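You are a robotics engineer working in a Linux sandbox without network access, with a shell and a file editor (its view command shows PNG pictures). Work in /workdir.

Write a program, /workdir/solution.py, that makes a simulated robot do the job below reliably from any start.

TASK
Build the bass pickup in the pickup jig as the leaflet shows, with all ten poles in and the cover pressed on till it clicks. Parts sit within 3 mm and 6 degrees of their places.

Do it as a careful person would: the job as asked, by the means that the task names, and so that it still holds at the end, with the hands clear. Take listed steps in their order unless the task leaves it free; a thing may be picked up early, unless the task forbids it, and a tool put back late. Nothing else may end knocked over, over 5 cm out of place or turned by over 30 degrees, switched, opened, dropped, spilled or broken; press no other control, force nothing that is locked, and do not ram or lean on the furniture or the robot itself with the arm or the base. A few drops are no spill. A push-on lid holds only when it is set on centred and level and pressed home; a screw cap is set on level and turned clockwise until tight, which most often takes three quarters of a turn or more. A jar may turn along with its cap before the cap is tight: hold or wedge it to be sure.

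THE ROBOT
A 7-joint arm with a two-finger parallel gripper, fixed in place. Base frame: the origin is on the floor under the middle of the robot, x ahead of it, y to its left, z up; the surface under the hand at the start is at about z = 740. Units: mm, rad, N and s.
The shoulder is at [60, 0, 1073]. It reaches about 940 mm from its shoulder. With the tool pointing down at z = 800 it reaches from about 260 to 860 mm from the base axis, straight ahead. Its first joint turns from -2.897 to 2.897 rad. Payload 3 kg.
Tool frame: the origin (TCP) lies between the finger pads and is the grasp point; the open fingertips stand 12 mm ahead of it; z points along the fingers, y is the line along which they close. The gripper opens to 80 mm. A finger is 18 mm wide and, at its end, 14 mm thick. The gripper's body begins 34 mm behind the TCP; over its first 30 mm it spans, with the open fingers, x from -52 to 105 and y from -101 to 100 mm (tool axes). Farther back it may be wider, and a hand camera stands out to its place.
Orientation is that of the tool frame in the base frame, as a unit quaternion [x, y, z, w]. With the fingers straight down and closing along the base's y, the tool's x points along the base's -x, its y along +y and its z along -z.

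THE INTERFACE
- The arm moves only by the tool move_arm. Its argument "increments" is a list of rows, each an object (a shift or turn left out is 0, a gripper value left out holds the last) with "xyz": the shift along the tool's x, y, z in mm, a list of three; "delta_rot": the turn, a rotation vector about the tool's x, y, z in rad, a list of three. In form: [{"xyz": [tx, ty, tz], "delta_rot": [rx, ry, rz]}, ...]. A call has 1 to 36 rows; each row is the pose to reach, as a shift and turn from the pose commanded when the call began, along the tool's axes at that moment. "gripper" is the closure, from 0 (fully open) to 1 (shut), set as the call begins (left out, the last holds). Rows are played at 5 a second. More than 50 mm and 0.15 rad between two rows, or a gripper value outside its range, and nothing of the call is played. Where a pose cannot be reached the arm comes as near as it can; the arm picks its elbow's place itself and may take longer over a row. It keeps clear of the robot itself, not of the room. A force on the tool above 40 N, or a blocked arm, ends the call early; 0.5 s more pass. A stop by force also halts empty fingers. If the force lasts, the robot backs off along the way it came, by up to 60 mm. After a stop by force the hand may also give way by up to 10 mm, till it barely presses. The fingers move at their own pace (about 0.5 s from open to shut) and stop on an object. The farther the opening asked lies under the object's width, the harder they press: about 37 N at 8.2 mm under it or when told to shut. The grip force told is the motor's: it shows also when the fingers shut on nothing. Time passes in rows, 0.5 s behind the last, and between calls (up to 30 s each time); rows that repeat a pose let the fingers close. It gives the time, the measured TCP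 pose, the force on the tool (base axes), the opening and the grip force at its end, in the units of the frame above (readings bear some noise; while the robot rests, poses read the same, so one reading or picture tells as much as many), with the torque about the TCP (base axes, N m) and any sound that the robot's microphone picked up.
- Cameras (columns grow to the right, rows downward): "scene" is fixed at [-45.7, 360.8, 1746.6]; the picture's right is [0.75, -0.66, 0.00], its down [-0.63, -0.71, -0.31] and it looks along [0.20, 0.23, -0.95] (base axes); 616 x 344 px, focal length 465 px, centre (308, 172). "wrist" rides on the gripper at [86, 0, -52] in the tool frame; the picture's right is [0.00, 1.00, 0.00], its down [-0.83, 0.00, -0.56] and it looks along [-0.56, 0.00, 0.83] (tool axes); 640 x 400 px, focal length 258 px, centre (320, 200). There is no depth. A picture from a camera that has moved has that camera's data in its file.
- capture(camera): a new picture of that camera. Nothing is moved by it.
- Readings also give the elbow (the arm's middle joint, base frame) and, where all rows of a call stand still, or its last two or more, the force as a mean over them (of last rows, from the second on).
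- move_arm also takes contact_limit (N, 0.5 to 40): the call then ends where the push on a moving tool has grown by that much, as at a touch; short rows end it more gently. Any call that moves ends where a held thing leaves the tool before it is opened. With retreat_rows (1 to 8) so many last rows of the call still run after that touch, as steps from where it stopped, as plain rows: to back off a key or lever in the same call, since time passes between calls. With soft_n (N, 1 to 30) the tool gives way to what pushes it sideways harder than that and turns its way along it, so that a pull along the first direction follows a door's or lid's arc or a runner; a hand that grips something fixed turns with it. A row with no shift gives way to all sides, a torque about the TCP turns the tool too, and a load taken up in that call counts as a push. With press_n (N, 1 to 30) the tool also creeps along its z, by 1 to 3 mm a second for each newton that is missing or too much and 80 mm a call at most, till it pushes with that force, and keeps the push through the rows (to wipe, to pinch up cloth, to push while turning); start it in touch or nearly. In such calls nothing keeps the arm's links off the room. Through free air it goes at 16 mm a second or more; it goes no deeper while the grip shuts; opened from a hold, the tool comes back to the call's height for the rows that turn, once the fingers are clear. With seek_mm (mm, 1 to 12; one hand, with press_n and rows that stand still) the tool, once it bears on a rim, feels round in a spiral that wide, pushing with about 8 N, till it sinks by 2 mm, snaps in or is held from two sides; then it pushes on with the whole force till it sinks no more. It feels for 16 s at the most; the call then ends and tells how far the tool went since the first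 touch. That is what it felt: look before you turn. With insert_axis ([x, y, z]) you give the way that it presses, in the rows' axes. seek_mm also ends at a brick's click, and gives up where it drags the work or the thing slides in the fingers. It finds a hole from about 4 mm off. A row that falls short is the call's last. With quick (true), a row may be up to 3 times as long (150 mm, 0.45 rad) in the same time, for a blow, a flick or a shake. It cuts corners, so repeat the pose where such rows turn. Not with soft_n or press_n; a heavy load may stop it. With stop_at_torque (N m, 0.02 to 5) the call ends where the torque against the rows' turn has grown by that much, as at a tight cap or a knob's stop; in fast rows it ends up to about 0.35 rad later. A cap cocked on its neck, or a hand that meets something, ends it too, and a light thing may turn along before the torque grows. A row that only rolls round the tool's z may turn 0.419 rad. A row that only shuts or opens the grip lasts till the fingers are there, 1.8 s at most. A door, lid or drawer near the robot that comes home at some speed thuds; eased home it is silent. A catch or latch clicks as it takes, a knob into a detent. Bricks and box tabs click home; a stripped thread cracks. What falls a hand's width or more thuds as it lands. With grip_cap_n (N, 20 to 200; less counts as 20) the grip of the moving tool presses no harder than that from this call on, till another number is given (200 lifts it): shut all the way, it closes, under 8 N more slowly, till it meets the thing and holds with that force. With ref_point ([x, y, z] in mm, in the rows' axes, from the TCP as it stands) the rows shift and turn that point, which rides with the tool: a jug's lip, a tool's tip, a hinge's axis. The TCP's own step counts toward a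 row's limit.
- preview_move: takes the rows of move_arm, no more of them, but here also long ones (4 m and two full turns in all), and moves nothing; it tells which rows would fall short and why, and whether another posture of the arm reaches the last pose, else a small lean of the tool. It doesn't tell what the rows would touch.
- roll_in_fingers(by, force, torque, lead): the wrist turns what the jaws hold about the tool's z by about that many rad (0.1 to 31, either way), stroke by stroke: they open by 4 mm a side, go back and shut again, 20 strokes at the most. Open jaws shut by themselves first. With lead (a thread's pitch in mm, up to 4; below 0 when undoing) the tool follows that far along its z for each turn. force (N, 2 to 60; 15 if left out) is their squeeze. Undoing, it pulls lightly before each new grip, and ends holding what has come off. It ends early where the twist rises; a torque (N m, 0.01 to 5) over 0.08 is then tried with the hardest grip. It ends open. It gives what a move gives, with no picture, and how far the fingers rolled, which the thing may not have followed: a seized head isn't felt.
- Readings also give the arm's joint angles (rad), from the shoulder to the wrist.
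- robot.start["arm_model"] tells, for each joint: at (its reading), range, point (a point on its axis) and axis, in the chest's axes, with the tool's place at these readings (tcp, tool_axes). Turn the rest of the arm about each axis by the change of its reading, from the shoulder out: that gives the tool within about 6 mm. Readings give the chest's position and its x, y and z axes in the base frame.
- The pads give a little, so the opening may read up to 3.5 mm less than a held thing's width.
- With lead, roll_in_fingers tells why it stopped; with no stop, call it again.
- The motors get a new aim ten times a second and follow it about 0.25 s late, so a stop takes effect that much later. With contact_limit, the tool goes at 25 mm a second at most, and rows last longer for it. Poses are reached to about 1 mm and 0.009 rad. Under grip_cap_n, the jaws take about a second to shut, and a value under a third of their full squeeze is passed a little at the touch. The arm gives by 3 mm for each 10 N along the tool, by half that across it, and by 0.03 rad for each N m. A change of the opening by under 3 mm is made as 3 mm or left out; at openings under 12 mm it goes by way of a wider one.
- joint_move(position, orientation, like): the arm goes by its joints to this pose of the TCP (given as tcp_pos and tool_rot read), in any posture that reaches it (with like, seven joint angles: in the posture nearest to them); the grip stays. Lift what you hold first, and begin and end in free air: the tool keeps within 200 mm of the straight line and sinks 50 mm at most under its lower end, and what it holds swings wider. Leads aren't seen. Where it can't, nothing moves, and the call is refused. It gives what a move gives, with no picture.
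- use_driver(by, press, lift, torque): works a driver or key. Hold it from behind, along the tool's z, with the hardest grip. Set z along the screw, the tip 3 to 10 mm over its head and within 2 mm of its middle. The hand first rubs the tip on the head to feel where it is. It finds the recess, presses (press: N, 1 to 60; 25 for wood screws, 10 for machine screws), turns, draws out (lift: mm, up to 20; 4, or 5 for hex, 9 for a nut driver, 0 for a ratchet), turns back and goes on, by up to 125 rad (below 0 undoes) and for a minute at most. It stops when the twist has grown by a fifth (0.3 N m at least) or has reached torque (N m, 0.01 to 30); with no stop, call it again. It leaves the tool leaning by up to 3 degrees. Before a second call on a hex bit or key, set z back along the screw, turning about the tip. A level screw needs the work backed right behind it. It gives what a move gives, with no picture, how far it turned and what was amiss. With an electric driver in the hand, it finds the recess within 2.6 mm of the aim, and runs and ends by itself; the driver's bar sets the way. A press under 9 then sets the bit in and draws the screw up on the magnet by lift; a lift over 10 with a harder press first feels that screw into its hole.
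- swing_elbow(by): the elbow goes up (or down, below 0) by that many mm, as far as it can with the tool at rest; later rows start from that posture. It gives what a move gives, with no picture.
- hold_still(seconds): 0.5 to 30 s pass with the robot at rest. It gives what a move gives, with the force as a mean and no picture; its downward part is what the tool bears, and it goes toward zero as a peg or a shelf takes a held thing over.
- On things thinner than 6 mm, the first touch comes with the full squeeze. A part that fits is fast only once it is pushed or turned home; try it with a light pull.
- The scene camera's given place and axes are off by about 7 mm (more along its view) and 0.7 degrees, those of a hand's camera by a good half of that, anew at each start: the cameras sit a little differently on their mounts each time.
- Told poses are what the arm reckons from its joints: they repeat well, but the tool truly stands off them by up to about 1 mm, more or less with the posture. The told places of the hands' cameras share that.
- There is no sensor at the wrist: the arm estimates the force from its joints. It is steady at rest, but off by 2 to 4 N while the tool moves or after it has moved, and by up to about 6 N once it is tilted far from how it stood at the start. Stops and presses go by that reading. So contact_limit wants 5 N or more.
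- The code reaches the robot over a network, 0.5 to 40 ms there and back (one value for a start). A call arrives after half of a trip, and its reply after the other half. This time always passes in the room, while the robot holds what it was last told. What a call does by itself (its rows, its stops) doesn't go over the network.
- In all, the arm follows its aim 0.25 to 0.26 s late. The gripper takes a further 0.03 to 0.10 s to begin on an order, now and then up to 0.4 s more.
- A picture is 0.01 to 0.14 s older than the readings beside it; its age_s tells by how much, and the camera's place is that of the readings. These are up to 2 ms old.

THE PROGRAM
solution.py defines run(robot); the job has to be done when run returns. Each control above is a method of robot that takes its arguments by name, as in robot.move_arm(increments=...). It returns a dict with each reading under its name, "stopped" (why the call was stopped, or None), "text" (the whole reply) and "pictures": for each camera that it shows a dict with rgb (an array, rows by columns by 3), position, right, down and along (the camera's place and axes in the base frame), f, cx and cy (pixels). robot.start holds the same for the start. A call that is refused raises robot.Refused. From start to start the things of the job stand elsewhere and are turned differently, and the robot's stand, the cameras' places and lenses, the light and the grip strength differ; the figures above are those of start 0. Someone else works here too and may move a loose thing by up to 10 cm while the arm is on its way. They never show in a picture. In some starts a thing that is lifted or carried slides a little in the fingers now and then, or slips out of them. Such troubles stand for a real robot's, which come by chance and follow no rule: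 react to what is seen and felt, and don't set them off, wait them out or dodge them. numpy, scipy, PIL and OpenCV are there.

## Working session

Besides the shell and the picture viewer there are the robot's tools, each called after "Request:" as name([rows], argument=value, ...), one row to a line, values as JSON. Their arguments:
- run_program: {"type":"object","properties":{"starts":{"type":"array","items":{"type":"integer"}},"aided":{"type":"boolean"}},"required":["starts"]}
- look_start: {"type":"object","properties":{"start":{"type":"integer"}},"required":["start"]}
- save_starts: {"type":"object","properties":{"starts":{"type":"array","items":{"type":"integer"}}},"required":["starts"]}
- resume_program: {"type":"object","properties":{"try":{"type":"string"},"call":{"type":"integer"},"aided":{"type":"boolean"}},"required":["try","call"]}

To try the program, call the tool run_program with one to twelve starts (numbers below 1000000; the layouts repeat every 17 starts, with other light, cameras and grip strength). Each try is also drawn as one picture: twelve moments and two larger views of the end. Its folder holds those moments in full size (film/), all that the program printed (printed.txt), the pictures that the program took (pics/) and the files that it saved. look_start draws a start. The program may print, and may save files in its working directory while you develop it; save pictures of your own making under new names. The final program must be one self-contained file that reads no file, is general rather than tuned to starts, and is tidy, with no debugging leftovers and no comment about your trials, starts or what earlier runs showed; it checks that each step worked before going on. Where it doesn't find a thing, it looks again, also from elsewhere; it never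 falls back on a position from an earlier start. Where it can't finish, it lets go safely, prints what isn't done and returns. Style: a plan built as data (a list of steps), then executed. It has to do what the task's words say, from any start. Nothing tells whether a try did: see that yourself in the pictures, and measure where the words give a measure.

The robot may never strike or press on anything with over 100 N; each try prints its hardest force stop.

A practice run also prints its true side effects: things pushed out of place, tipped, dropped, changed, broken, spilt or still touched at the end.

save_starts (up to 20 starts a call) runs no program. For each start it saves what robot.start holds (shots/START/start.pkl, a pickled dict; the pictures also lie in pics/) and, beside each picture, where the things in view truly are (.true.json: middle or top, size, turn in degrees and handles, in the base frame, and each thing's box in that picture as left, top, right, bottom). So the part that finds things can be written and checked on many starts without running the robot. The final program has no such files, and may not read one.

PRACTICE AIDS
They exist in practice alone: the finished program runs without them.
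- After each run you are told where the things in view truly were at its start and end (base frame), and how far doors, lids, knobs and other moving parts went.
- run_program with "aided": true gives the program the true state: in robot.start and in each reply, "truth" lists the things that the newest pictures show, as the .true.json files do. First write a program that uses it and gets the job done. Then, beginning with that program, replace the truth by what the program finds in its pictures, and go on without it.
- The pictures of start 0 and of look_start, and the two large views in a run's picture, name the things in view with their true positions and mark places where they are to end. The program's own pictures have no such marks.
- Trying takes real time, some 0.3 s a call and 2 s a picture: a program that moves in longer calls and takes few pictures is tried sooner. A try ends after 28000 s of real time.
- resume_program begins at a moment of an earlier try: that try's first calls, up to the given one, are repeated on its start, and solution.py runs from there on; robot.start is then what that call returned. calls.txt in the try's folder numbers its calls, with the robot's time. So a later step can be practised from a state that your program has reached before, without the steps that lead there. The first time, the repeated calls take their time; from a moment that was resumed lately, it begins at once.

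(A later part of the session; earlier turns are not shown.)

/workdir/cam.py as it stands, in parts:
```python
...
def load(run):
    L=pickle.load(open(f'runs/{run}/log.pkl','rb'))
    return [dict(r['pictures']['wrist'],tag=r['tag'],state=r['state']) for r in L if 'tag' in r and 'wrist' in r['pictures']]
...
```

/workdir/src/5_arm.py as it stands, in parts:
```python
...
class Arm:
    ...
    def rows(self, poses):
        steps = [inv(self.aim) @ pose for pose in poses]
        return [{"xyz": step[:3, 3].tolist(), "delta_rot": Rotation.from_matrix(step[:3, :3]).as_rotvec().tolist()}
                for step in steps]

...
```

Request:
run_program(starts=[3,12], aided=true)

```text
start 3: the program ran to its end; ended at 45 s after 35 calls; force stops 0; side effects: none; picture: runs/009_start3/film.png
truly, at the start (base frame, mm): green baseplate middle [751.0, 71.0, 758.0], turned -84.0 degrees; wound bass coil middle [691.0, 232.0, 747.0], turned 93.0 degrees; wound bass coil middle [494.0, 89.0, 747.0], turned -165.0 degrees; pole piece middle [655.0, -349.0, 750.0], turned -29.0 degrees; pole piece middle [795.0, -247.0, 750.0], turned 40.0 degrees; pole piece middle [724.0, -132.0, 750.0], turned 22.0 degrees; pole piece middle [511.0, -242.0, 750.0], turned 107.0 degrees; pole piece middle [529.0, -310.0, 750.0], turned 91.0 degrees; pole piece middle [474.0, -185.0, 750.0], turned -28.0 degrees; pole piece middle [471.0, -130.0, 750.0], turned -121.0 degrees; pole piece middle [733.0, -234.0, 750.0], turned 97.0 degrees; pole piece middle [483.0, -273.0, 750.0], turned -92.0 degrees; pole piece middle [673.0, 36.0, 750.0], turned 39.0 degrees; black bass cover middle [431.0, -20.0, 749.0], turned 38.0 degrees; drilled pole block middle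 [630.0, -230.0, 749.0], turned -90.0 degrees; baseplate rest middle [751.0, 71.0, 747.0], turned -84.0 degrees
truly, at the end (base frame, mm): green baseplate middle [751.0, 71.0, 758.0], turned -84.0 degrees; wound bass coil middle [691.0, 232.0, 747.0], turned 93.0 degrees; wound bass coil middle [494.0, 89.0, 747.0], turned -165.0 degrees; pole piece middle [655.0, -349.0, 750.0], turned -29.0 degrees; pole piece middle [795.0, -247.0, 750.0], turned 40.0 degrees; pole piece middle [724.0, -132.0, 750.0], turned 22.0 degrees; pole piece middle [511.0, -242.0, 750.0], turned 107.0 degrees; pole piece middle [529.0, -310.0, 750.0], turned 91.0 degrees; pole piece middle [474.0, -185.0, 750.0], turned -28.0 degrees; pole piece middle [471.0, -130.0, 750.0], turned -121.0 degrees; pole piece middle [733.0, -234.0, 750.0], turned 97.0 degrees; pole piece middle [483.0, -273.0, 750.0], turned -92.0 degrees; pole piece middle [673.0, 36.0, 750.0], turned 39.0 degrees; black bass cover middle [431.0, -20.0, 749.0], turned 38.0 degrees; drilled pole block middle [630.0, -230.0, 749.0], turned -90.0 degrees; bass pickup leaflet middle [923.0, -37.0, 873.0], turned -88.0 degrees
size': [420.0, 193.0, 265.0], 'yaw': -88.0, 'tilt': 0, 'foot_top_z': [740.0, 1005.0]}], 'pictures': {}}
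{'stopped': None, 'text': 'every row is in reach', 'every row is in reach': '', 'truth': [{'name': 'green baseplate', 'centre': [751.0, 71.0, 758.0], 'size': [104.0, 50.0, 8.0], 'yaw': -84.0, 'tilt': 0, 'foot_top_z': [754.0, 762.0]}, {'name': 'wound bass coil', 'centre': [691.0, 232.0, 747.0], 'size': [98.0, 22.0, 15.0], 'yaw': 93.0, 'tilt': 0, 'foot_top_z': [740.0, 755.0]}, {'name': 'wound bass coil', 'centre': [494.0, 89.0, 747.0], 'size': [98.0, 22.0, 15.0], 'yaw': -165.0, 'tilt': 0, 'foot_top_z': [740.0, 755.0]}, {'name': 'pole piece', 'centre': [655.0, -349.0, 750.0], 'size': [10.0, 10.0, 20.0], 'yaw': -29.0, 'tilt': 0, 'foot_top_z': [740.0, 760.0]}, {'name': 'pole piece', 'centre': [795.0, -247.0, 750.0], 'size': [10.0, 10.0, 20.0], 'yaw': 40.0, 'tilt': 0, 'foot_top_z': [740.0, 760.0]}, {'name': 'pole piece', 'centre': [724.0, -132.0, 750.0], 'size': [10.0, 10.0, 20.0], 'yaw': 22.0, 'tilt': 0, 'foot_top_z': [740.0, 760.0]}, {'name': 'pole piece', 'centre': [511.0, -242.0, 750.0], 'size': [10.0, 10.0, 20.0], 'yaw': 107.0, 'tilt': 0, 'foot_top_z': [740.0, 760.0]}, {'name': 'pole piece', 'centre': [529.0, -310.0, 750.0], 'size': [10.0, 10.0, 20.0], 'yaw': 91.0, 'tilt': 0, 'foot_top_z': [740.0, 760.0]}, {'name': 'pole piece', 'centre': [474.0, -185.0, 750.0], 'size': [10.0, 10.0, 20.0], 'yaw': -28.0, 'tilt': 0, 'foot_top_z': [740.0, 760.0]}, {'name': 'pole piece', 'centre': [471.0, -130.0, 750.0], 'size': [10.0, 10.0, 20.0], 'yaw': -121.0, 'tilt': 0, 'foot_top_z': [740.0, 760.0]}, {'name': 'pole piece', 'centre': [733.0, -234.0, 750.0], 'size': [10.0, 10.0, 20.0], 'yaw': 97.0, 'tilt': 0, 'foot_top_z': [740.0, 760.0]}, {'name': 'pole piece', 'centre': [483.0, -273.0, 750.0], 'size': [10.0, 10.0, 20.0], 'yaw': -92.0, 'tilt': 0, 'foot_top_z': [740.0, 760.0]}, {'name': 'pole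 piece', 'centre': [673.0, 36.0, 750.0], 'size': [10.0, 10.0, 20.0], 'yaw': 39.0, 'tilt': 0, 'foot_top_z': [740.0, 760.0]}, {'name': 'black bass cover', 'centre': [431.0, -20.0, 749.0], 'size': [104.0, 50.0, 17.0], 'yaw': 38.0, 'tilt': 0, 'foot_top_z': [740.0, 757.0]}, {'name': 'drilled pole block', 'centre': [630.0, -230.0, 749.0], 'size': [90.0, 170.0, 18.0], 'yaw': -90.0, 'tilt': 0, 'foot_top_z': [740.0, 758.0]}, {'name': 'bass pickup leaflet', 'centre': [923.0, -37.0, 873.0], 'size': [420.0, 193.0, 265.0], 'yaw': -88.0, 'tilt': 0, 'foot_top_z': [740.0, 1005.0]}], 'pictures': {}}
10

start 12: the program ran to its end; ended at 43 s after 32 calls; force stops 0; side effects: none; picture: runs/009_start12/film.png
truly, at the start (base frame, mm): green baseplate middle [527.0, 669.0, 758.0], turned -58.0 degrees; wound bass coil middle [324.0, 474.0, 747.0], turned -65.0 degrees; wound bass coil middle [386.0, 649.0, 747.0], turned 75.0 degrees; pole piece middle [404.0, 564.0, 750.0], turned -44.0 degrees; pole piece middle [460.0, 368.0, 750.0], turned 168.0 degrees; pole piece middle [553.0, 351.0, 750.0], turned 114.0 degrees; pole piece middle [631.0, 465.0, 750.0], turned 31.0 degrees; pole piece middle [634.0, 262.0, 750.0], turned 4.0 degrees; pole piece middle [651.0, 602.0, 750.0], turned 6.0 degrees; pole piece middle [752.0, 410.0, 750.0], turned -143.0 degrees; pole piece middle [489.0, 381.0, 750.0], turned 53.0 degrees; pole piece middle [617.0, 639.0, 750.0], turned -63.0 degrees; pole piece middle [529.0, 286.0, 750.0], turned 164.0 degrees; black bass cover middle [600.0, 560.0, 749.0], turned -35.0 degrees; control pot middle [754.0, 179.0, 757.0], turned -25.0 degrees; control pot middle [755.0, 271.0, 757.0], turned -80.0 degrees
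truly, at the end (base frame, mm): green baseplate middle [527.0, 669.0, 758.0], turned -58.0 degrees; wound bass coil middle [324.0, 474.0, 747.0], turned -65.0 degrees; wound bass coil middle [386.0, 649.0, 747.0], turned 75.0 degrees; pole piece middle [404.0, 564.0, 750.0], turned -44.0 degrees; pole piece middle [460.0, 368.0, 750.0], turned 168.0 degrees; pole piece middle [553.0, 351.0, 750.0], turned 114.0 degrees; pole piece middle [634.0, 262.0, 750.0], turned 4.0 degrees; pole piece middle [651.0, 602.0, 750.0], turned 6.0 degrees; pole piece middle [752.0, 410.0, 750.0], turned -143.0 degrees; pole piece middle [489.0, 381.0, 750.0], turned 53.0 degrees; pole piece middle [617.0, 639.0, 750.0], turned -63.0 degrees; pole piece middle [529.0, 286.0, 750.0], turned 164.0 degrees; black bass cover middle [600.0, 560.0, 749.0], turned -35.0 degrees; drilled pole block middle [643.0, 389.0, 749.0], turned -45.0 degrees; control pot middle [755.0, 271.0, 757.0], turned -80.0 degrees; control pot middle [754.0, 179.0, 757.0], turned -25.0 degrees
[0.75, 0.5] 1.0
10
```

```bash
cd /workdir && ls -la . src runs && cat build.sh && cat src/1_geometry.py src/2_shapes.py
```

```text
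.:
total 128
drwxr-xr-x  8 agent agent  4096 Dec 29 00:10 .
drwxr-xr-x 22 root  root   4096 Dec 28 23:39 ..
-rw-r--r--  1 agent agent   851 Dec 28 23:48 ba1.py
-rw-r--r--  1 agent agent  1228 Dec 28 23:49 ba2.py
-rw-r--r--  1 agent agent  1571 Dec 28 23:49 ba3.py
-rw-r--r--  1 agent agent  2152 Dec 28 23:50 ba4.py
-rwxr-xr-x  1 agent agent   166 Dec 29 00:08 build.sh
-rw-r--r--  1 agent agent   537 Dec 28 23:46 cam.py
-rw-r--r--  1 agent agent 20912 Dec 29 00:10 core.py
-rw-r--r--  1 agent agent  1922 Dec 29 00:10 exp_collect.py
-rw-r--r--  1 agent agent  2472 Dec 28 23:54 lib0.py
-rw-r--r--  1 agent agent  3652 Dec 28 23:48 meas.py
-rw-r--r--  1 agent agent   551 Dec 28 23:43 mont.py
-rw-r--r--  1 agent agent   944 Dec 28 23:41 montage.py
drwxr-xr-x  2 agent agent  4096 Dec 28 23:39 pics
drwxr-xr-x 11 agent agent  4096 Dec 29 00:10 runs
drwxr-xr-x 19 agent agent  4096 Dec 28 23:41 shots
-rw-r--r--  1 agent agent 22834 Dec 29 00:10 solution.py
drwxr-xr-x  2 agent agent  4096 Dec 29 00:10 src
drwxr-xr-x  3 agent agent  4096 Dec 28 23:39 start0
-rw-r--r--  1 agent agent   783 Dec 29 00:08 t_scene.py
drwxr-xr-x  2 agent agent  4096 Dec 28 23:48 tmp

runs:
total 44
drwxr-xr-x 11 agent agent 4096 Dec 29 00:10 .
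drwxr-xr-x  8 agent agent 4096 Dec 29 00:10 ..
drwxr-xr-x  3 agent agent 4096 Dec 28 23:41 002_start1
drwxr-xr-x  4 agent agent 4096 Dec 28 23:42 003_start3
drwxr-xr-x  4 agent agent 4096 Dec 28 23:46 004_start3
drwxr-xr-x  4 agent agent 4096 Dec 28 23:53 005_start3
drwxr-xr-x  4 agent agent 4096 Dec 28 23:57 006_start3
drwxr-xr-x  4 agent agent 4096 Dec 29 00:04 007_start3
drwxr-xr-x  4 agent agent 4096 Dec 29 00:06 008_start3
drwxr-xr-x  4 agent agent 4096 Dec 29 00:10 009_start12
drwxr-xr-x  4 agent agent 4096 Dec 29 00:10 009_start3

src:
total 36
drwxr-xr-x 2 agent agent  4096 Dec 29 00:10 .
drwxr-xr-x 8 agent agent  4096 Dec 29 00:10 ..
-rw-r--r-- 1 agent agent  2538 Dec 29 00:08 1_geometry.py
-rw-r--r-- 1 agent agent  3365 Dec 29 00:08 2_shapes.py
-rw-r--r-- 1 agent agent 10226 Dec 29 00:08 3_vision.py
-rw-r--r-- 1 agent agent  4783 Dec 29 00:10 5_arm.py
#!/bin/bash
# build.sh [extra files]: core.py = the program, solution.py = program + extras
cd /workdir; cat src/[0-9]_*.py > core.py; cat core.py "$@" > solution.py
"""Builds the bass pickup in its jig: baseplate, two coils, ten poles, cover.

The wrist camera is calibrated on the jig and on the fingertips. Parts are found by matching
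their colours from above and measured by fitting their outlines to the pictures' edges.
Lengths are in mm, angles in degrees, poses are 4 x 4 matrices in the base frame.
"""
from collections import namedtuple
from itertools import product

import cv2
import numpy as np
from scipy.spatial.transform import Rotation

# ---------------------------------------------------------------------------- geometry

inv = np.linalg.inv


def shift(x=0.0, y=0.0, z=0.0):
    pose = np.eye(4)
    pose[:3, 3] = x, y, z
    return pose


def turn(axis, degrees):
    pose = np.eye(4)
    i, j = {"x": (1, 2), "y": (2, 0), "z": (0, 1)}[axis]
    cos, sin = np.cos(np.radians(degrees)), np.sin(np.radians(degrees))
    pose[i, i], pose[i, j], pose[j, i], pose[j, j] = cos, -sin, sin, cos
    return pose


def nudge(change):
    """The pose of three shifts and a rotation vector in degrees."""
    pose = shift(*change[:3])
    pose[:3, :3] = cv2.Rodrigues(np.radians(np.asarray(change[3:6], float)))[0]
    return pose


def apply(pose, points):
    return np.asarray(points, float) @ pose[:3, :3].T + pose[:3, 3]


def hand_pose(position, yaw, pitch=0.0, roll=0.0):
    """Fingers down, the camera looking towards yaw; a positive pitch lowers the camera."""
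    return shift(*position) @ turn("z", yaw) @ turn("y", 180 - pitch) @ turn("x", roll)


def heading(vector):
    return np.degrees(np.arctan2(vector[1], vector[0]))


def wrap(degrees):
    return (degrees + 180) % 360 - 180


def tilt(pose):
    return np.degrees(np.arccos(np.clip(pose[2, 2], -1, 1)))


def gap(a, b):
    """The level distance between two poses."""
    return np.linalg.norm(a[:2, 3] - b[:2, 3])


def circle(x, y, z, radius, corners=16):
    angle = np.arange(corners) * 2 * np.pi / corners
    return np.c_[x + radius * np.cos(angle), y + radius * np.sin(angle), np.full(corners, z)]


def rectangle(half_x, half_y, z, rounding=0.0):
    angle = np.radians([0, 30, 60, 90] if rounding else [0])
    arc = np.c_[half_x - rounding + rounding * np.cos(angle), half_y - rounding + rounding * np.sin(angle)]
    ring = np.vstack([arc, arc[::-1] * [-1, 1], -arc, arc[::-1] * [1, -1]])
    return np.c_[ring, np.full(len(ring), z)]


def prism(ring, z):
    return np.vstack([ring, np.c_[ring[:, :2], np.full(len(ring), z)]])


def box(xs, ys, zs):
    return np.array(list(product(xs, ys, zs)), float)


# ---------------------------------------------------------------------------- the things

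# An outline is a closed line on a thing or, if solid, the silhouette of a convex body. Its
# contrast weighs red, green and blue such that the inside is higher; None takes any edge.
Outline = namedtuple("Outline", "points solid contrast")
# A shape's origin is the middle of its underside (a pole's: its centre), x along its length.
# Its paint is what it looks like from above, in colours relative to the bench.
Shape = namedtuple("Shape", "name half height body outlines paint")

LIGHT, DARK, GREEN = (0.58, 0.58, 0.58), (-0.58, -0.58, -0.58), (-1.3, 0.9, -0.1)
POLE_RADIUS, POLE_LENGTH = 4.75, 20.0
HOLES = [17.5 * i for i in range(-2, 3)]
ROW = 11.25
CORNERS = list(product((-1, 1), repeat=2))


def make_jig():
    top = rectangle(85, 50, 16)
    screws = [circle(74 * i, 39 * j, 16.5, 3.7, 12) for i, j in CORNERS]
    stop = np.array([(60.6, 33.6, 21), (29.8, 33.6, 21), (29.8, 27.6, 21), (29.8, 25.6, 19), (52.6, 25.6, 19),
                     (52.6, 7.8, 19), (54.6, 7.8, 21), (60.6, 7.8, 21)])
    stops = [stop * [i, j, 1] for i, j in CORNERS]
    outlines = [Outline(top, False, None)] + [Outline(line, False, LIGHT) for line in stops]
    paint = [(top, (0.62, 0.5, 0.42))] + [(line, (1, 1.03, 1)) for line in stops]
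    paint += [(line, (0.75, 0.85, 1.05)) for line in screws]
    return Shape("jig", (85, 50), 16, prism(top, 0), outlines, paint)


def make_block():
    top = rectangle(85, 45, 18, 3)
    holes = [circle(32 * i, 24 * j, 18, 5.2) for i in range(-2, 3) for j in (-1, 1)]
    outlines = [Outline(top, False, None)] + [Outline(line, False, DARK) for line in holes]
    paint = [(top, (0.8, 0.65, 0.47))] + [(line, (0.3, 0.22, 0.18)) for line in holes]
    return Shape("pole block", (85, 45), 18, prism(top, 0), outlines, paint)


def make_plate():
    top = rectangle(51.8, 24.8, 3, 3)
    body = prism(top, 0)
    return Shape("baseplate", (52, 25), 3, body, [Outline(body, True, GREEN)], [(top, (0.27, 0.58, 0.46))])


def make_coil():
    top = rectangle(49, 10.9, 15, 8)
    holes = [circle(x, 0, 15, 4.85) for x in HOLES] + [circle(x, 0, 15, 1.85, 8) for x in (-45, 45)]
    outlines = [Outline(line, False, DARK) for line in holes] + [Outline(top, False, LIGHT)]
    paint = [(top, (1.08, 1.16, 1.16))] + [(line, (0.3, 0.2, 0.17)) for line in holes]
    return Shape("coil", (49, 11), 15, prism(top, 0), outlines, paint)


def make_cover():
    top = rectangle(51.8, 24.8, 17, 3)
    body = prism(top, 0)
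    return Shape("cover", (52, 25), 17, body, [Outline(body, True, DARK)], [(top, (0.24, 0.27, 0.34))])


def make_pole():
    end = circle(0, 0, POLE_LENGTH / 2 - 0.3, POLE_RADIUS, 24)
    body = prism(end, -end[0, 2])
    return Shape("pole", (POLE_RADIUS, POLE_RADIUS), POLE_LENGTH, body, [Outline(body, True, None)], [])


JIG, BLOCK, PLATE, COIL, COVER, POLE = make_jig(), make_block(), make_plate(), make_coil(), make_cover(), make_pole()

TIP = 12.3
PAD = box((-8.7, 8.7), (0, 8), (-4.7, 10.5))
FINGER = [box((-9, 9), (0, 14), (-6, 11.5)),
          np.vstack([box((-9, 9), (6, 14), (-4,)), box((-12, 12), (13, 26), (-22, -40))])]
NOMINAL_EYE = shift(86.4, 0, -52.6) @ turn("y", -34.215) @ turn("z", 90)


def on_both_fingers(points, opening):
    return [(points + [0, opening / 2, 0]) * [1, side, 1] for side in (-1, 1)]
```

```bash
cd /workdir && cat src/3_vision.py src/5_arm.py exp_collect.py; grep -o "'text': '[^']*'" runs/009_start3/printed.txt
```

```text
# ---------------------------------------------------------------------------- seeing

def camera_pose(data):
    pose = shift(*data["position"])
    pose[:3, :3] = Rotation.from_matrix(np.array([data["right"], data["down"], data["along"]]).T).as_matrix()
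    return pose


def tones(rgb):
    """Lightness, redness and yellowness on a log scale: other light only adds a constant."""
    mix = np.array([[1 / 3, 3, 0], [1 / 3, -3, 3], [1 / 3, 0, -3]], np.float32)
    return np.log(np.asarray(rgb, np.float32) + 10) @ mix


class Picture:
    """A picture and where it was taken from; a wrist picture also knows the tool's pose."""

    def __init__(self, data, tcp=None, opening=None, eye=NOMINAL_EYE):
        self.rgb = cv2.GaussianBlur(data["rgb"].astype(np.float32), (0, 0), 0.6)
        self.focal, self.centre = data["f"], np.array([data["cx"], data["cy"]]) - 0.5
        self.size = np.array(self.rgb.shape[1::-1])
        self.tool, self.eye, self.opening, self.fingers = camera_pose(data), np.eye(4), opening, []
        if tcp is not None:
            self.tool, self.eye = self.tool @ inv(NOMINAL_EYE), eye
            self.tool[:3, 3] = tcp
            self.fingers = [apply(self.tool, part) for piece in FINGER for part in on_both_fingers(piece, opening)]

    @property
    def camera(self):
        return self.tool @ self.eye

    def pixels(self, in_camera):
        return in_camera[..., :2] / np.maximum(in_camera[..., 2:], 1) * self.focal + self.centre

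    def project(self, points):
        return self.pixels(apply(inv(self.camera), points))

    def open_view(self, bodies=()):
        """A mask of the pixels that are neither at the border nor hidden by fingers or these bodies."""
        mask = np.zeros(self.rgb.shape[:2], np.uint8)
        mask[1:-1, 1:-1] = 1
        for body in bodies:
            corners = np.clip(self.project(body), -4000, 4000).round().astype(np.int32)
            cv2.fillConvexPoly(mask, cv2.convexHull(corners), 0)
        return cv2.erode(mask, np.ones((5, 5), np.uint8))

    def sample(self, image, pixels):
        pixels = np.clip(pixels, -9, 9000).astype(np.float32)
        return cv2.remap(image, pixels[..., 0], pixels[..., 1], cv2.INTER_LINEAR)


class Grid:
    """A level rectangle of cells about a pose, on which pictures are laid out as seen from above."""

    def __init__(self, pose, half_x, half_y, cell):
        self.pose, self.cell = pose, cell
        self.xs, self.ys = np.arange(-half_x, half_x + 0.1, cell), np.arange(-half_y, half_y + 0.1, cell)

    def points(self, z):
        x, y = np.meshgrid(self.xs, self.ys)
        return apply(self.pose, np.dstack([x, y, np.full(x.shape, z)]))

    def at(self, column, row):
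        return self.pose @ shift(self.xs[0] + column * self.cell, self.ys[0] + row * self.cell)

    def lay(self, picture, z, bodies=()):
        """The picture's tones at height z over the grid, and how well it shows each cell."""
        points = self.points(z)
        pixels = picture.project(points)
        shown = picture.sample(picture.open_view(picture.fingers + list(bodies)), pixels)
        ray = picture.camera[:3, 3] - points
        distance = np.linalg.norm(ray, axis=2)
        detail = ray[..., 2] / distance * (picture.focal / distance) ** 2
        return tones(picture.sample(picture.rgb, pixels)), (shown * detail).astype(np.float32)

    def mosaic(self, pictures, z):
        layers = [self.lay(picture, z) for picture in pictures]
        total = sum(weight ** 2 for _, weight in layers)
        image = sum(layer * weight[..., None] ** 2 for layer, weight in layers) / (total[..., None] + 1e-12)
        if (total > 0).any():
            image[total == 0] = np.median(image[total > 0], axis=0)
        return image


def match(shape, pictures, grid, count=1, z=0.0):
    """The likeliest places on the grid for a shape lying at height z, as (score, pose)."""
    image = grid.mosaic(pictures, z + shape.height)
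    half = np.ceil((np.array(shape.half) + 8) / grid.cell).astype(int)
    fine = np.ones((*(8 * half[::-1] + 4), 3), np.float32)
    for line, colour in shape.paint:
        cv2.fillPoly(fine, [((line[:, :2] / grid.cell + half + 0.5) * 4 - 0.5).round().astype(np.int32)], colour)
    template = cv2.resize(tones(fine * 170), tuple(2 * half + 1), interpolation=cv2.INTER_AREA)
    rows, columns = image.shape[:2]
    side = int(np.hypot(rows, columns))
    best, best_yaw = np.full((rows, columns), -1, np.float32), np.zeros((rows, columns))
    grain = np.random.default_rng(0).normal(0, 0.08, (side, side, 3)).astype(np.float32)
    for yaw in range(0, 180, 4):
        warp = cv2.getRotationMatrix2D((columns / 2, rows / 2), yaw, 1)
        warp[:, 2] += (side - columns) / 2, (side - rows) / 2
        turned = cv2.warpAffine(image, warp, (side, side), borderMode=cv2.BORDER_REPLICATE) + grain
        score = cv2.matchTemplate(turned, template, cv2.TM_CCOEFF_NORMED)
        warp[:, 2] -= half
        score = cv2.warpAffine(score, warp, (columns, rows), flags=cv2.INTER_LINEAR | cv2.WARP_INVERSE_MAP)
        best_yaw[score > best] = yaw
        best = np.maximum(best, score)
    found = []
    for _ in range(count):
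        row, column = np.unravel_index(best.argmax(), best.shape)
        found.append((float(best[row, column]), grid.at(column, row) @ shift(z=z) @ turn("z", best_yaw[row, column])))
        cv2.circle(best, (int(column), int(row)), int(1.8 * shape.half[1] / grid.cell), -1, -1)
    return found


Edges = namedtuple("Edges", "points pixels normals found shown")


def trace(picture, outlines, to_camera, view, radius):
    """Looks across each outline, up to radius pixels to both sides, for the edge that it makes."""
    points, normals, contrasts = [], [], []
    for outline in outlines:
        line = outline.points
        pixels = picture.pixels(apply(to_camera, line))
        if outline.solid:
            hull = cv2.convexHull(pixels.astype(np.float32), returnPoints=False)[:, 0]
            line, pixels = line[hull], pixels[hull]
        step = np.roll(pixels, -1, axis=0) - pixels
        length = np.linalg.norm(step, axis=1) + 1e-9
        ends = np.cumsum(length)
        count = int(np.clip(ends[-1] / 2.5, 8, 200))
        along = (np.arange(count) + 0.5) * ends[-1] / count
        side = np.searchsorted(ends, along)
        rest = ((ends[side] - along) / length[side])[:, None]
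        outward = np.sign(cv2.contourArea(pixels.astype(np.float32), True)) * np.array([1, -1])
        points.append(rest * line[side] + (1 - rest) * line[(side + 1) % len(line)])
        normals.append((step / length[:, None])[side, ::-1] * outward)
        contrasts.append(np.tile(outline.contrast or (0, 0, 0), (count, 1)))
    points, normals, contrasts = np.vstack(points), np.vstack(normals), np.vstack(contrasts)
    pixels = picture.pixels(apply(to_camera, points))
    offsets = np.arange(-radius - 1.5, radius + 1.51, 0.5)
    across = pixels[:, None] + offsets[:, None] * normals[:, None]
    tangents = (normals[:, ::-1] * [1, -1])[:, None]
    colours = sum(picture.sample(picture.rgb, across + k * tangents) for k in (-1, 0, 1)) / 3
    steps, offsets = colours[:, :-4] - colours[:, 4:], offsets[2:-2]
    any_edge = np.linalg.norm(steps + 2 * (steps - steps.mean(axis=2, keepdims=True)), axis=2)
    strength = np.where(contrasts.any(axis=1)[:, None], np.einsum("nkc,nc->nk", steps, contrasts), any_edge)
    before, here, after = strength[:, :-2], strength[:, 1:-1], strength[:, 2:]
    peaks = np.where((here >= before) & (here > after), here, 0) * np.exp(-0.7 * (offsets[1:-1] / radius) ** 2)
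    pick = np.arange(len(points)), peaks.argmax(axis=1)
    before, here, after = before[pick], here[pick], after[pick]
    offset = offsets[pick[1] + 1] + 0.25 * (before - after) / np.minimum(before - 2 * here + after, -1e-6)
    shown = picture.sample(view, pixels[None])[0] > 0
    found = shown & (peaks[pick] > 0) & (here > 5 + 0.05 * colours.mean(axis=(1, 2)))
    return Edges(points, pixels + np.where(found, offset, 0)[:, None] * normals, normals, found, shown)


def fit(sights, spread, radii):
    """Finds the changes, each within about its spread, that lay outlines on the pictures' edges.

    A sight is (picture, outlines, view mask, function from the changes to the outlines' pose in the
    camera). Gives the changes and, for each sight, the share and count of shown points that fit.
    """
    spread = np.array(spread, float)
    free = np.flatnonzero(spread)
    change = np.zeros(len(spread))

    def misses(x):
        return [((picture.pixels(apply(place(x), e.points)) - e.pixels) * e.normals).sum(axis=1)[e.found]
                for (picture, _, _, place), e in zip(sights, edges)]

    for radius in radii:
        edges = [trace(picture, outlines, place(change), view, radius) for picture, outlines, view, place in sights]
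        miss = np.concatenate(misses(change))
        slope = np.array([np.concatenate(misses(change + 1e-3 * np.eye(len(spread))[i])) - miss for i in free]).T * 1e3
        step = np.zeros(len(free))
        for scale in (radius, radius / 2, radius / 3, radius / 4, radius / 4):
            weight = 1 / (1 + ((miss + slope @ step) / scale) ** 2) ** 2 / (radius / 2) ** 2
            normal = slope.T @ (slope * weight[:, None]) + np.diag(spread[free] ** -2)
            step = -np.linalg.solve(normal, slope.T @ (weight * miss) + change[free] / spread[free] ** 2)
        change[free] += step
    counts = [(np.sum(np.abs(miss) < 1), e.shown.sum()) for miss, e in zip(misses(change), edges)]
    return change, [(good / max(shown, 1), shown) for good, shown in counts]


def measure(outlines, guess, pictures, spread, hidden=(), radii=(8, 5, 3, 2, 2)):
    """A thing's pose near a guess, and the share of its shown outline that bears it out."""
    sights = []
    for picture in pictures:
        start = inv(picture.camera) @ guess
        view = picture.open_view(picture.fingers + list(hidden))
        sights.append((picture, outlines, view, lambda x, start=start: start @ nudge(x)))
    change, quality = fit(sights, spread, radii)
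    shown = sum(count for _, count in quality)
    return guess @ nudge(change), sum(share * count for share, count in quality) / max(shown, 16)


# ---------------------------------------------------------------------------- moving

class Trouble(Exception):
    """Something did not go as it should; the step is looked at afresh."""


SHOULDER = np.array([60.0, 0.0, 1073.0])


def bearing(position):
    return heading(np.asarray(position)[:2] - SHOULDER[:2])


def lean_and_yaw(pose):
    """A tool pose as the lean from upright (rotation vector) and the yaw, counted as the wrist winds."""
    axis = np.cross([0, 0, -1], pose[:3, 2])
    lean = axis / max(np.linalg.norm(axis), 1e-9) * np.degrees(np.arccos(np.clip(-pose[2, 2], -1, 1)))
    yaw = heading(-(nudge([0, 0, 0, *-lean]) @ pose)[:3, 0])
    middle = bearing(pose[:3, 3] - 200 * pose[:3, 2]) + 45
    return lean, middle + wrap(yaw - middle)


def strain(pose):
    """How near a tool pose is to the arm's limits: 0 is at ease, from 1 on it is out of reach."""
    flange = pose[:3, 3] - 207 * pose[:3, 2] - SHOULDER
    outward = flange - (flange @ pose[:3, 2]) * pose[:3, 2]
    stretch = np.linalg.norm(flange - 88 * outward / np.linalg.norm(outward))
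    wound = abs(lean_and_yaw(pose)[1] - bearing(flange + SHOULDER) - 45)
    return max(0.0, (stretch - 690) / 24, (260 - stretch) / 50, (wound - 135) / 20)


def path(start, end, stride, twist=7.5):
    """Poses on the straight way from start to end, at most stride mm and twist degrees apart."""
    (lean_a, yaw_a), (lean_b, yaw_b) = lean_and_yaw(start), lean_and_yaw(end)
    way = end[:3, 3] - start[:3, 3]
    angle = np.linalg.norm(lean_b - lean_a) + abs(yaw_b - yaw_a)
    count = int(max(np.linalg.norm(way) / stride, angle / twist)) + 1
    return [shift(*(start[:3, 3] + t * way)) @ nudge([0, 0, 0, *(lean_a + t * (lean_b - lean_a))])
            @ hand_pose((0, 0, 0), yaw_a + t * (yaw_b - yaw_a)) for t in np.arange(1, count + 1) / count]


class Arm:
    """Moves the tool to poses in the base frame and keeps track of the commanded pose."""

    def __init__(self, robot):
        self.robot, self.reading, self.holding, self.eye = robot, robot.start, False, NOMINAL_EYE
        self.aim = self.tool

    @property
    def tool(self):
        pose = shift(*self.reading["tcp_pos"])
        pose[:3, :3] = Rotation.from_quat(self.reading["tool_rot"]).as_matrix()
        return pose

    @property
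    def opening(self):
        return self.reading["grip_width"]

    def rows(self, poses):
        steps = [inv(self.aim) @ pose for pose in poses]
        return [{"xyz": step[:3, 3].tolist(), "delta_rot": Rotation.from_matrix(step[:3, :3]).as_rotvec().tolist()}
                for step in steps]

    def can_reach(self, *waypoints):
        poses = [pose for a, b in zip((self.aim, *waypoints), waypoints) for pose in path(a, b, 200, 60)]
        return "short" not in self.robot.preview_move(increments=self.rows(poses))["text"]

    def play(self, poses, **options):
        """Plays the poses as one call; tells whether it was stopped early."""
        self.reading = self.robot.move_arm(increments=self.rows(poses), **options)
        stopped = bool(self.reading["stopped"])
        if "now the measured one" in self.reading["text"]:
            self.aim = self.tool
        elif stopped or "out of reach" in self.reading["text"]:
            self.aim = min(poses, key=lambda pose: np.abs((pose - self.tool) * [300, 300, 300, 1]).sum()).copy()
            self.aim[:3, 3] = self.tool[:3, 3]
        else:
            self.aim = poses[-1].copy()
        if self.holding and self.opening < 2:
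            self.holding = False
            raise Trouble("the part slipped out of the fingers")
        return stopped

    def go(self, target, stride=40, opening=None):
        """Goes straight to a pose through free air and comes to rest there."""
        poses = path(self.aim, target, stride) + [target]
        options = {} if opening is None else {"gripper": 1 - opening / 80}
        for first in range(0, len(poses), 20):
            if self.play(poses[first:first + 20], **options):
                raise Trouble(f"the arm was stopped ({self.reading['stopped']})")
        miss = inv(self.aim) @ self.tool
        if np.linalg.norm(miss[:3, 3]) > 10:
            raise Trouble("the arm fell short of its aim")
        self.aim = self.aim @ nudge(np.r_[miss[:3, 3], Rotation.from_matrix(miss[:3, :3]).as_rotvec(True)] * 0.3)

    def look(self):
        data = self.robot.capture(camera="wrist")["pictures"]["wrist"]
        return Picture(data, self.reading["tcp_pos"], self.opening, self.eye)


def viewpoint(point, yaw, pitch, distance):
    """The tool pose from which the camera sees a point at that distance, just clear of the fingers."""
    pose = hand_pose((0, 0, 0), yaw, pitch)
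    return shift(*(point - apply(pose @ NOMINAL_EYE, [0, -0.1 * distance, distance]))) @ pose


import pickle
def run(robot):
    arm=Arm(robot); log=[]; truth={}
    def snap(tag):
        r=robot.capture(camera='wrist'); d=r['pictures']['wrist']
        log.append(dict(tag=tag,data=d,tcp=arm.reading['tcp_pos'],opening=arm.opening,truth=r['truth'],q=arm.reading['joint angles']))
        for t in r['truth']: truth[(t['name'],tuple(t['centre']))]=t
        return Picture(d,arm.reading['tcp_pos'],arm.opening)
    def look(tag,point,yaw,pitch,dist,opening=None):
        for dp in (0,5,10,15,20,25,30,35,40):
            T=viewpoint(np.array(point),yaw,pitch+dp,dist)
            if strain(T)<0.8: break
        arm.go(T,opening=opening); return snap(tag)
    scene=Picture(robot.start['pictures']['scene'])
    J=match(JIG,[scene],Grid(shift(350,250,740),600,700,3))[0][1]
    p=look('first',J[:3,3],bearing(J[:3,3]),-15,330)
    f=match(JIG,[p],Grid(J,330,330,2),2); J=f[0][1]
    if J[:2,1]@(J[:2,3]-[60,0])<0: J=J@turn('z',180)
    J,q=measure(JIG.outlines,J,[p],(10,10,5,1,1,5)); print([round(a,2) for a,_ in f],round(q,2))
    J=shift(*J[:3,3])@turn('z',heading(J[:,0])); back=heading(J[:,1]); top=apply(J,[0,0,16])
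    for yaw,pitch,dist,w in ((-75,0,165,80),(0,-25,165,10),(0,15,165,45),(90,0,165,80),(170,0,165,20),(90,-25,165,60)):
        look('cal',top,back+yaw,pitch,dist,w)
    for u,v in ((-220,-110),(0,-110),(220,-110),(220,110),(0,110),(-220,110)):
        pt=apply(J,[u,v,0]); look('survey',pt,back,-15,250,80)
    poles=[t for t in truth.values() if t['name']=='pole piece']
    poles.sort(key=lambda t:-t['tilt'])
    for t in poles[:3]:
        look('near',t['centre'],bearing(t['centre']),0,150,20)
    if abs(back)<1.5:
        for T in (arm.aim@shift(z=-10), hand_pose([900,0,760],0), hand_pose([500,0,800],-160)):
            r=robot.preview_move(increments=arm.rows([T])); print(r)
    print(len(poles))
    pickle.dump(dict(log=log,J=J,truth=list(truth.values())),open('data.pkl','wb'))
'text': 'every row is in reach'
'text': 'would fall short: row 1 (row 1: the arm is stretched; short by 54.0 mm and 0.035 rad; no clear posture reaches the last pose from here)'
'text': 'every row is in reach'
```

```bash
cd /workdir && python3 - <<'E'
s=open('exp_collect.py').read()
a=s.index("    if abs(back)<1.5:"); b=s.index("    print(len(poles))")
open('exp_collect.py','w').write(s[:a]+s[b:])
s=open('src/5_arm.py').read()
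s=s.replace('''return "short" not in self.robot.preview_move(increments=self.rows(poses))["text"]''','''return "every row is in reach" in self.robot.preview_move(increments=self.rows(poses))["text"]''')
open('src/5_arm.py','w').write(s)
E
./build.sh exp_collect.py; cat cam.py; python3 -c "
import pickle
d=pickle.load(open('runs/009_start3/data.pkl','rb'))
for t in d['truth'][:30]: print({k:v for k,v in t.items() if k!='box'})
"
```

```text
import pickle,numpy as np,cv2
from scipy.spatial.transform import Rotation as Rot
def load(run):
    L=pickle.load(open(f'runs/{run}/log.pkl','rb'))
    return [dict(r['pictures']['wrist'],tag=r['tag'],state=r['state']) for r in L if 'tag' in r and 'wrist' in r['pictures']]
def tile(ims,cols):
    ims=list(ims)
    while len(ims)%cols: ims.append(ims[0]*0)
    return np.vstack([np.hstack(ims[i:i+cols]) for i in range(0,len(ims),cols)])
def save(n,a): cv2.imwrite(f'tmp/{n}.png',np.ascontiguousarray(a[...,::-1]) if a.ndim==3 else a)
{'name': 'green baseplate', 'centre': [751.0, 71.0, 758.0], 'size': [104.0, 50.0, 8.0], 'yaw': -84.0, 'tilt': 0, 'foot_top_z': [754.0, 762.0]}
{'name': 'wound bass coil', 'centre': [691.0, 232.0, 747.0], 'size': [98.0, 22.0, 15.0], 'yaw': 93.0, 'tilt': 0, 'foot_top_z': [740.0, 755.0]}
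{'name': 'wound bass coil', 'centre': [494.0, 89.0, 747.0], 'size': [98.0, 22.0, 15.0], 'yaw': -165.0, 'tilt': 0, 'foot_top_z': [740.0, 755.0]}
{'name': 'pole piece', 'centre': [655.0, -349.0, 750.0], 'size': [10.0, 10.0, 20.0], 'yaw': -29.0, 'tilt': 0, 'foot_top_z': [740.0, 760.0]}
{'name': 'pole piece', 'centre': [795.0, -247.0, 750.0], 'size': [10.0, 10.0, 20.0], 'yaw': 40.0, 'tilt': 0, 'foot_top_z': [740.0, 760.0]}
{'name': 'pole piece', 'centre': [724.0, -132.0, 750.0], 'size': [10.0, 10.0, 20.0], 'yaw': 22.0, 'tilt': 0, 'foot_top_z': [740.0, 760.0]}
{'name': 'pole piece', 'centre': [511.0, -242.0, 750.0], 'size': [10.0, 10.0, 20.0], 'yaw': 107.0, 'tilt': 0, 'foot_top_z': [740.0, 760.0]}
{'name': 'pole piece', 'centre': [529.0, -310.0, 750.0], 'size': [10.0, 10.0, 20.0], 'yaw': 91.0, 'tilt': 0, 'foot_top_z': [740.0, 760.0]}
{'name': 'pole piece', 'centre': [474.0, -185.0, 750.0], 'size': [10.0, 10.0, 20.0], 'yaw': -28.0, 'tilt': 0, 'foot_top_z': [740.0, 760.0]}
{'name': 'pole piece', 'centre': [471.0, -130.0, 750.0], 'size': [10.0, 10.0, 20.0], 'yaw': -121.0, 'tilt': 0, 'foot_top_z': [740.0, 760.0]}
{'name': 'pole piece', 'centre': [733.0, -234.0, 750.0], 'size': [10.0, 10.0, 20.0], 'yaw': 97.0, 'tilt': 0, 'foot_top_z': [740.0, 760.0]}
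{'name': 'pole piece', 'centre': [483.0, -273.0, 750.0], 'size': [10.0, 10.0, 20.0], 'yaw': -92.0, 'tilt': 0, 'foot_top_z': [740.0, 760.0]}
{'name': 'pole piece', 'centre': [673.0, 36.0, 750.0], 'size': [10.0, 10.0, 20.0], 'yaw': 39.0, 'tilt': 0, 'foot_top_z': [740.0, 760.0]}
{'name': 'black bass cover', 'centre': [431.0, -20.0, 749.0], 'size': [104.0, 50.0, 17.0], 'yaw': 38.0, 'tilt': 0, 'foot_top_z': [740.0, 757.0]}
{'name': 'drilled pole block', 'centre': [630.0, -230.0, 749.0], 'size': [90.0, 170.0, 18.0], 'yaw': -90.0, 'tilt': 0, 'foot_top_z': [740.0, 758.0]}
{'name': 'control pot', 'centre': [626.0, -392.0, 757.0], 'size': [24.0, 34.0, 34.0], 'yaw': -125.0, 'tilt': 0, 'foot_top_z': [740.0, 773.0]}
{'name': 'baseplate rest', 'centre': [751.0, 71.0, 747.0], 'size': [82.0, 68.0, 14.0], 'yaw': -84.0, 'tilt': 0, 'foot_top_z': [740.0, 754.0]}
{'name': 'bass pickup leaflet', 'centre': [923.0, -37.0, 873.0], 'size': [420.0, 193.0, 265.0], 'yaw': -88.0, 'tilt': 0, 'foot_top_z': [740.0, 1005.0]}
{'name': 'control pot', 'centre': [692.0, -454.0, 757.0], 'size': [24.0, 34.0, 34.0], 'yaw': -30.0, 'tilt': 0, 'foot_top_z': [740.0, 773.0]}
```

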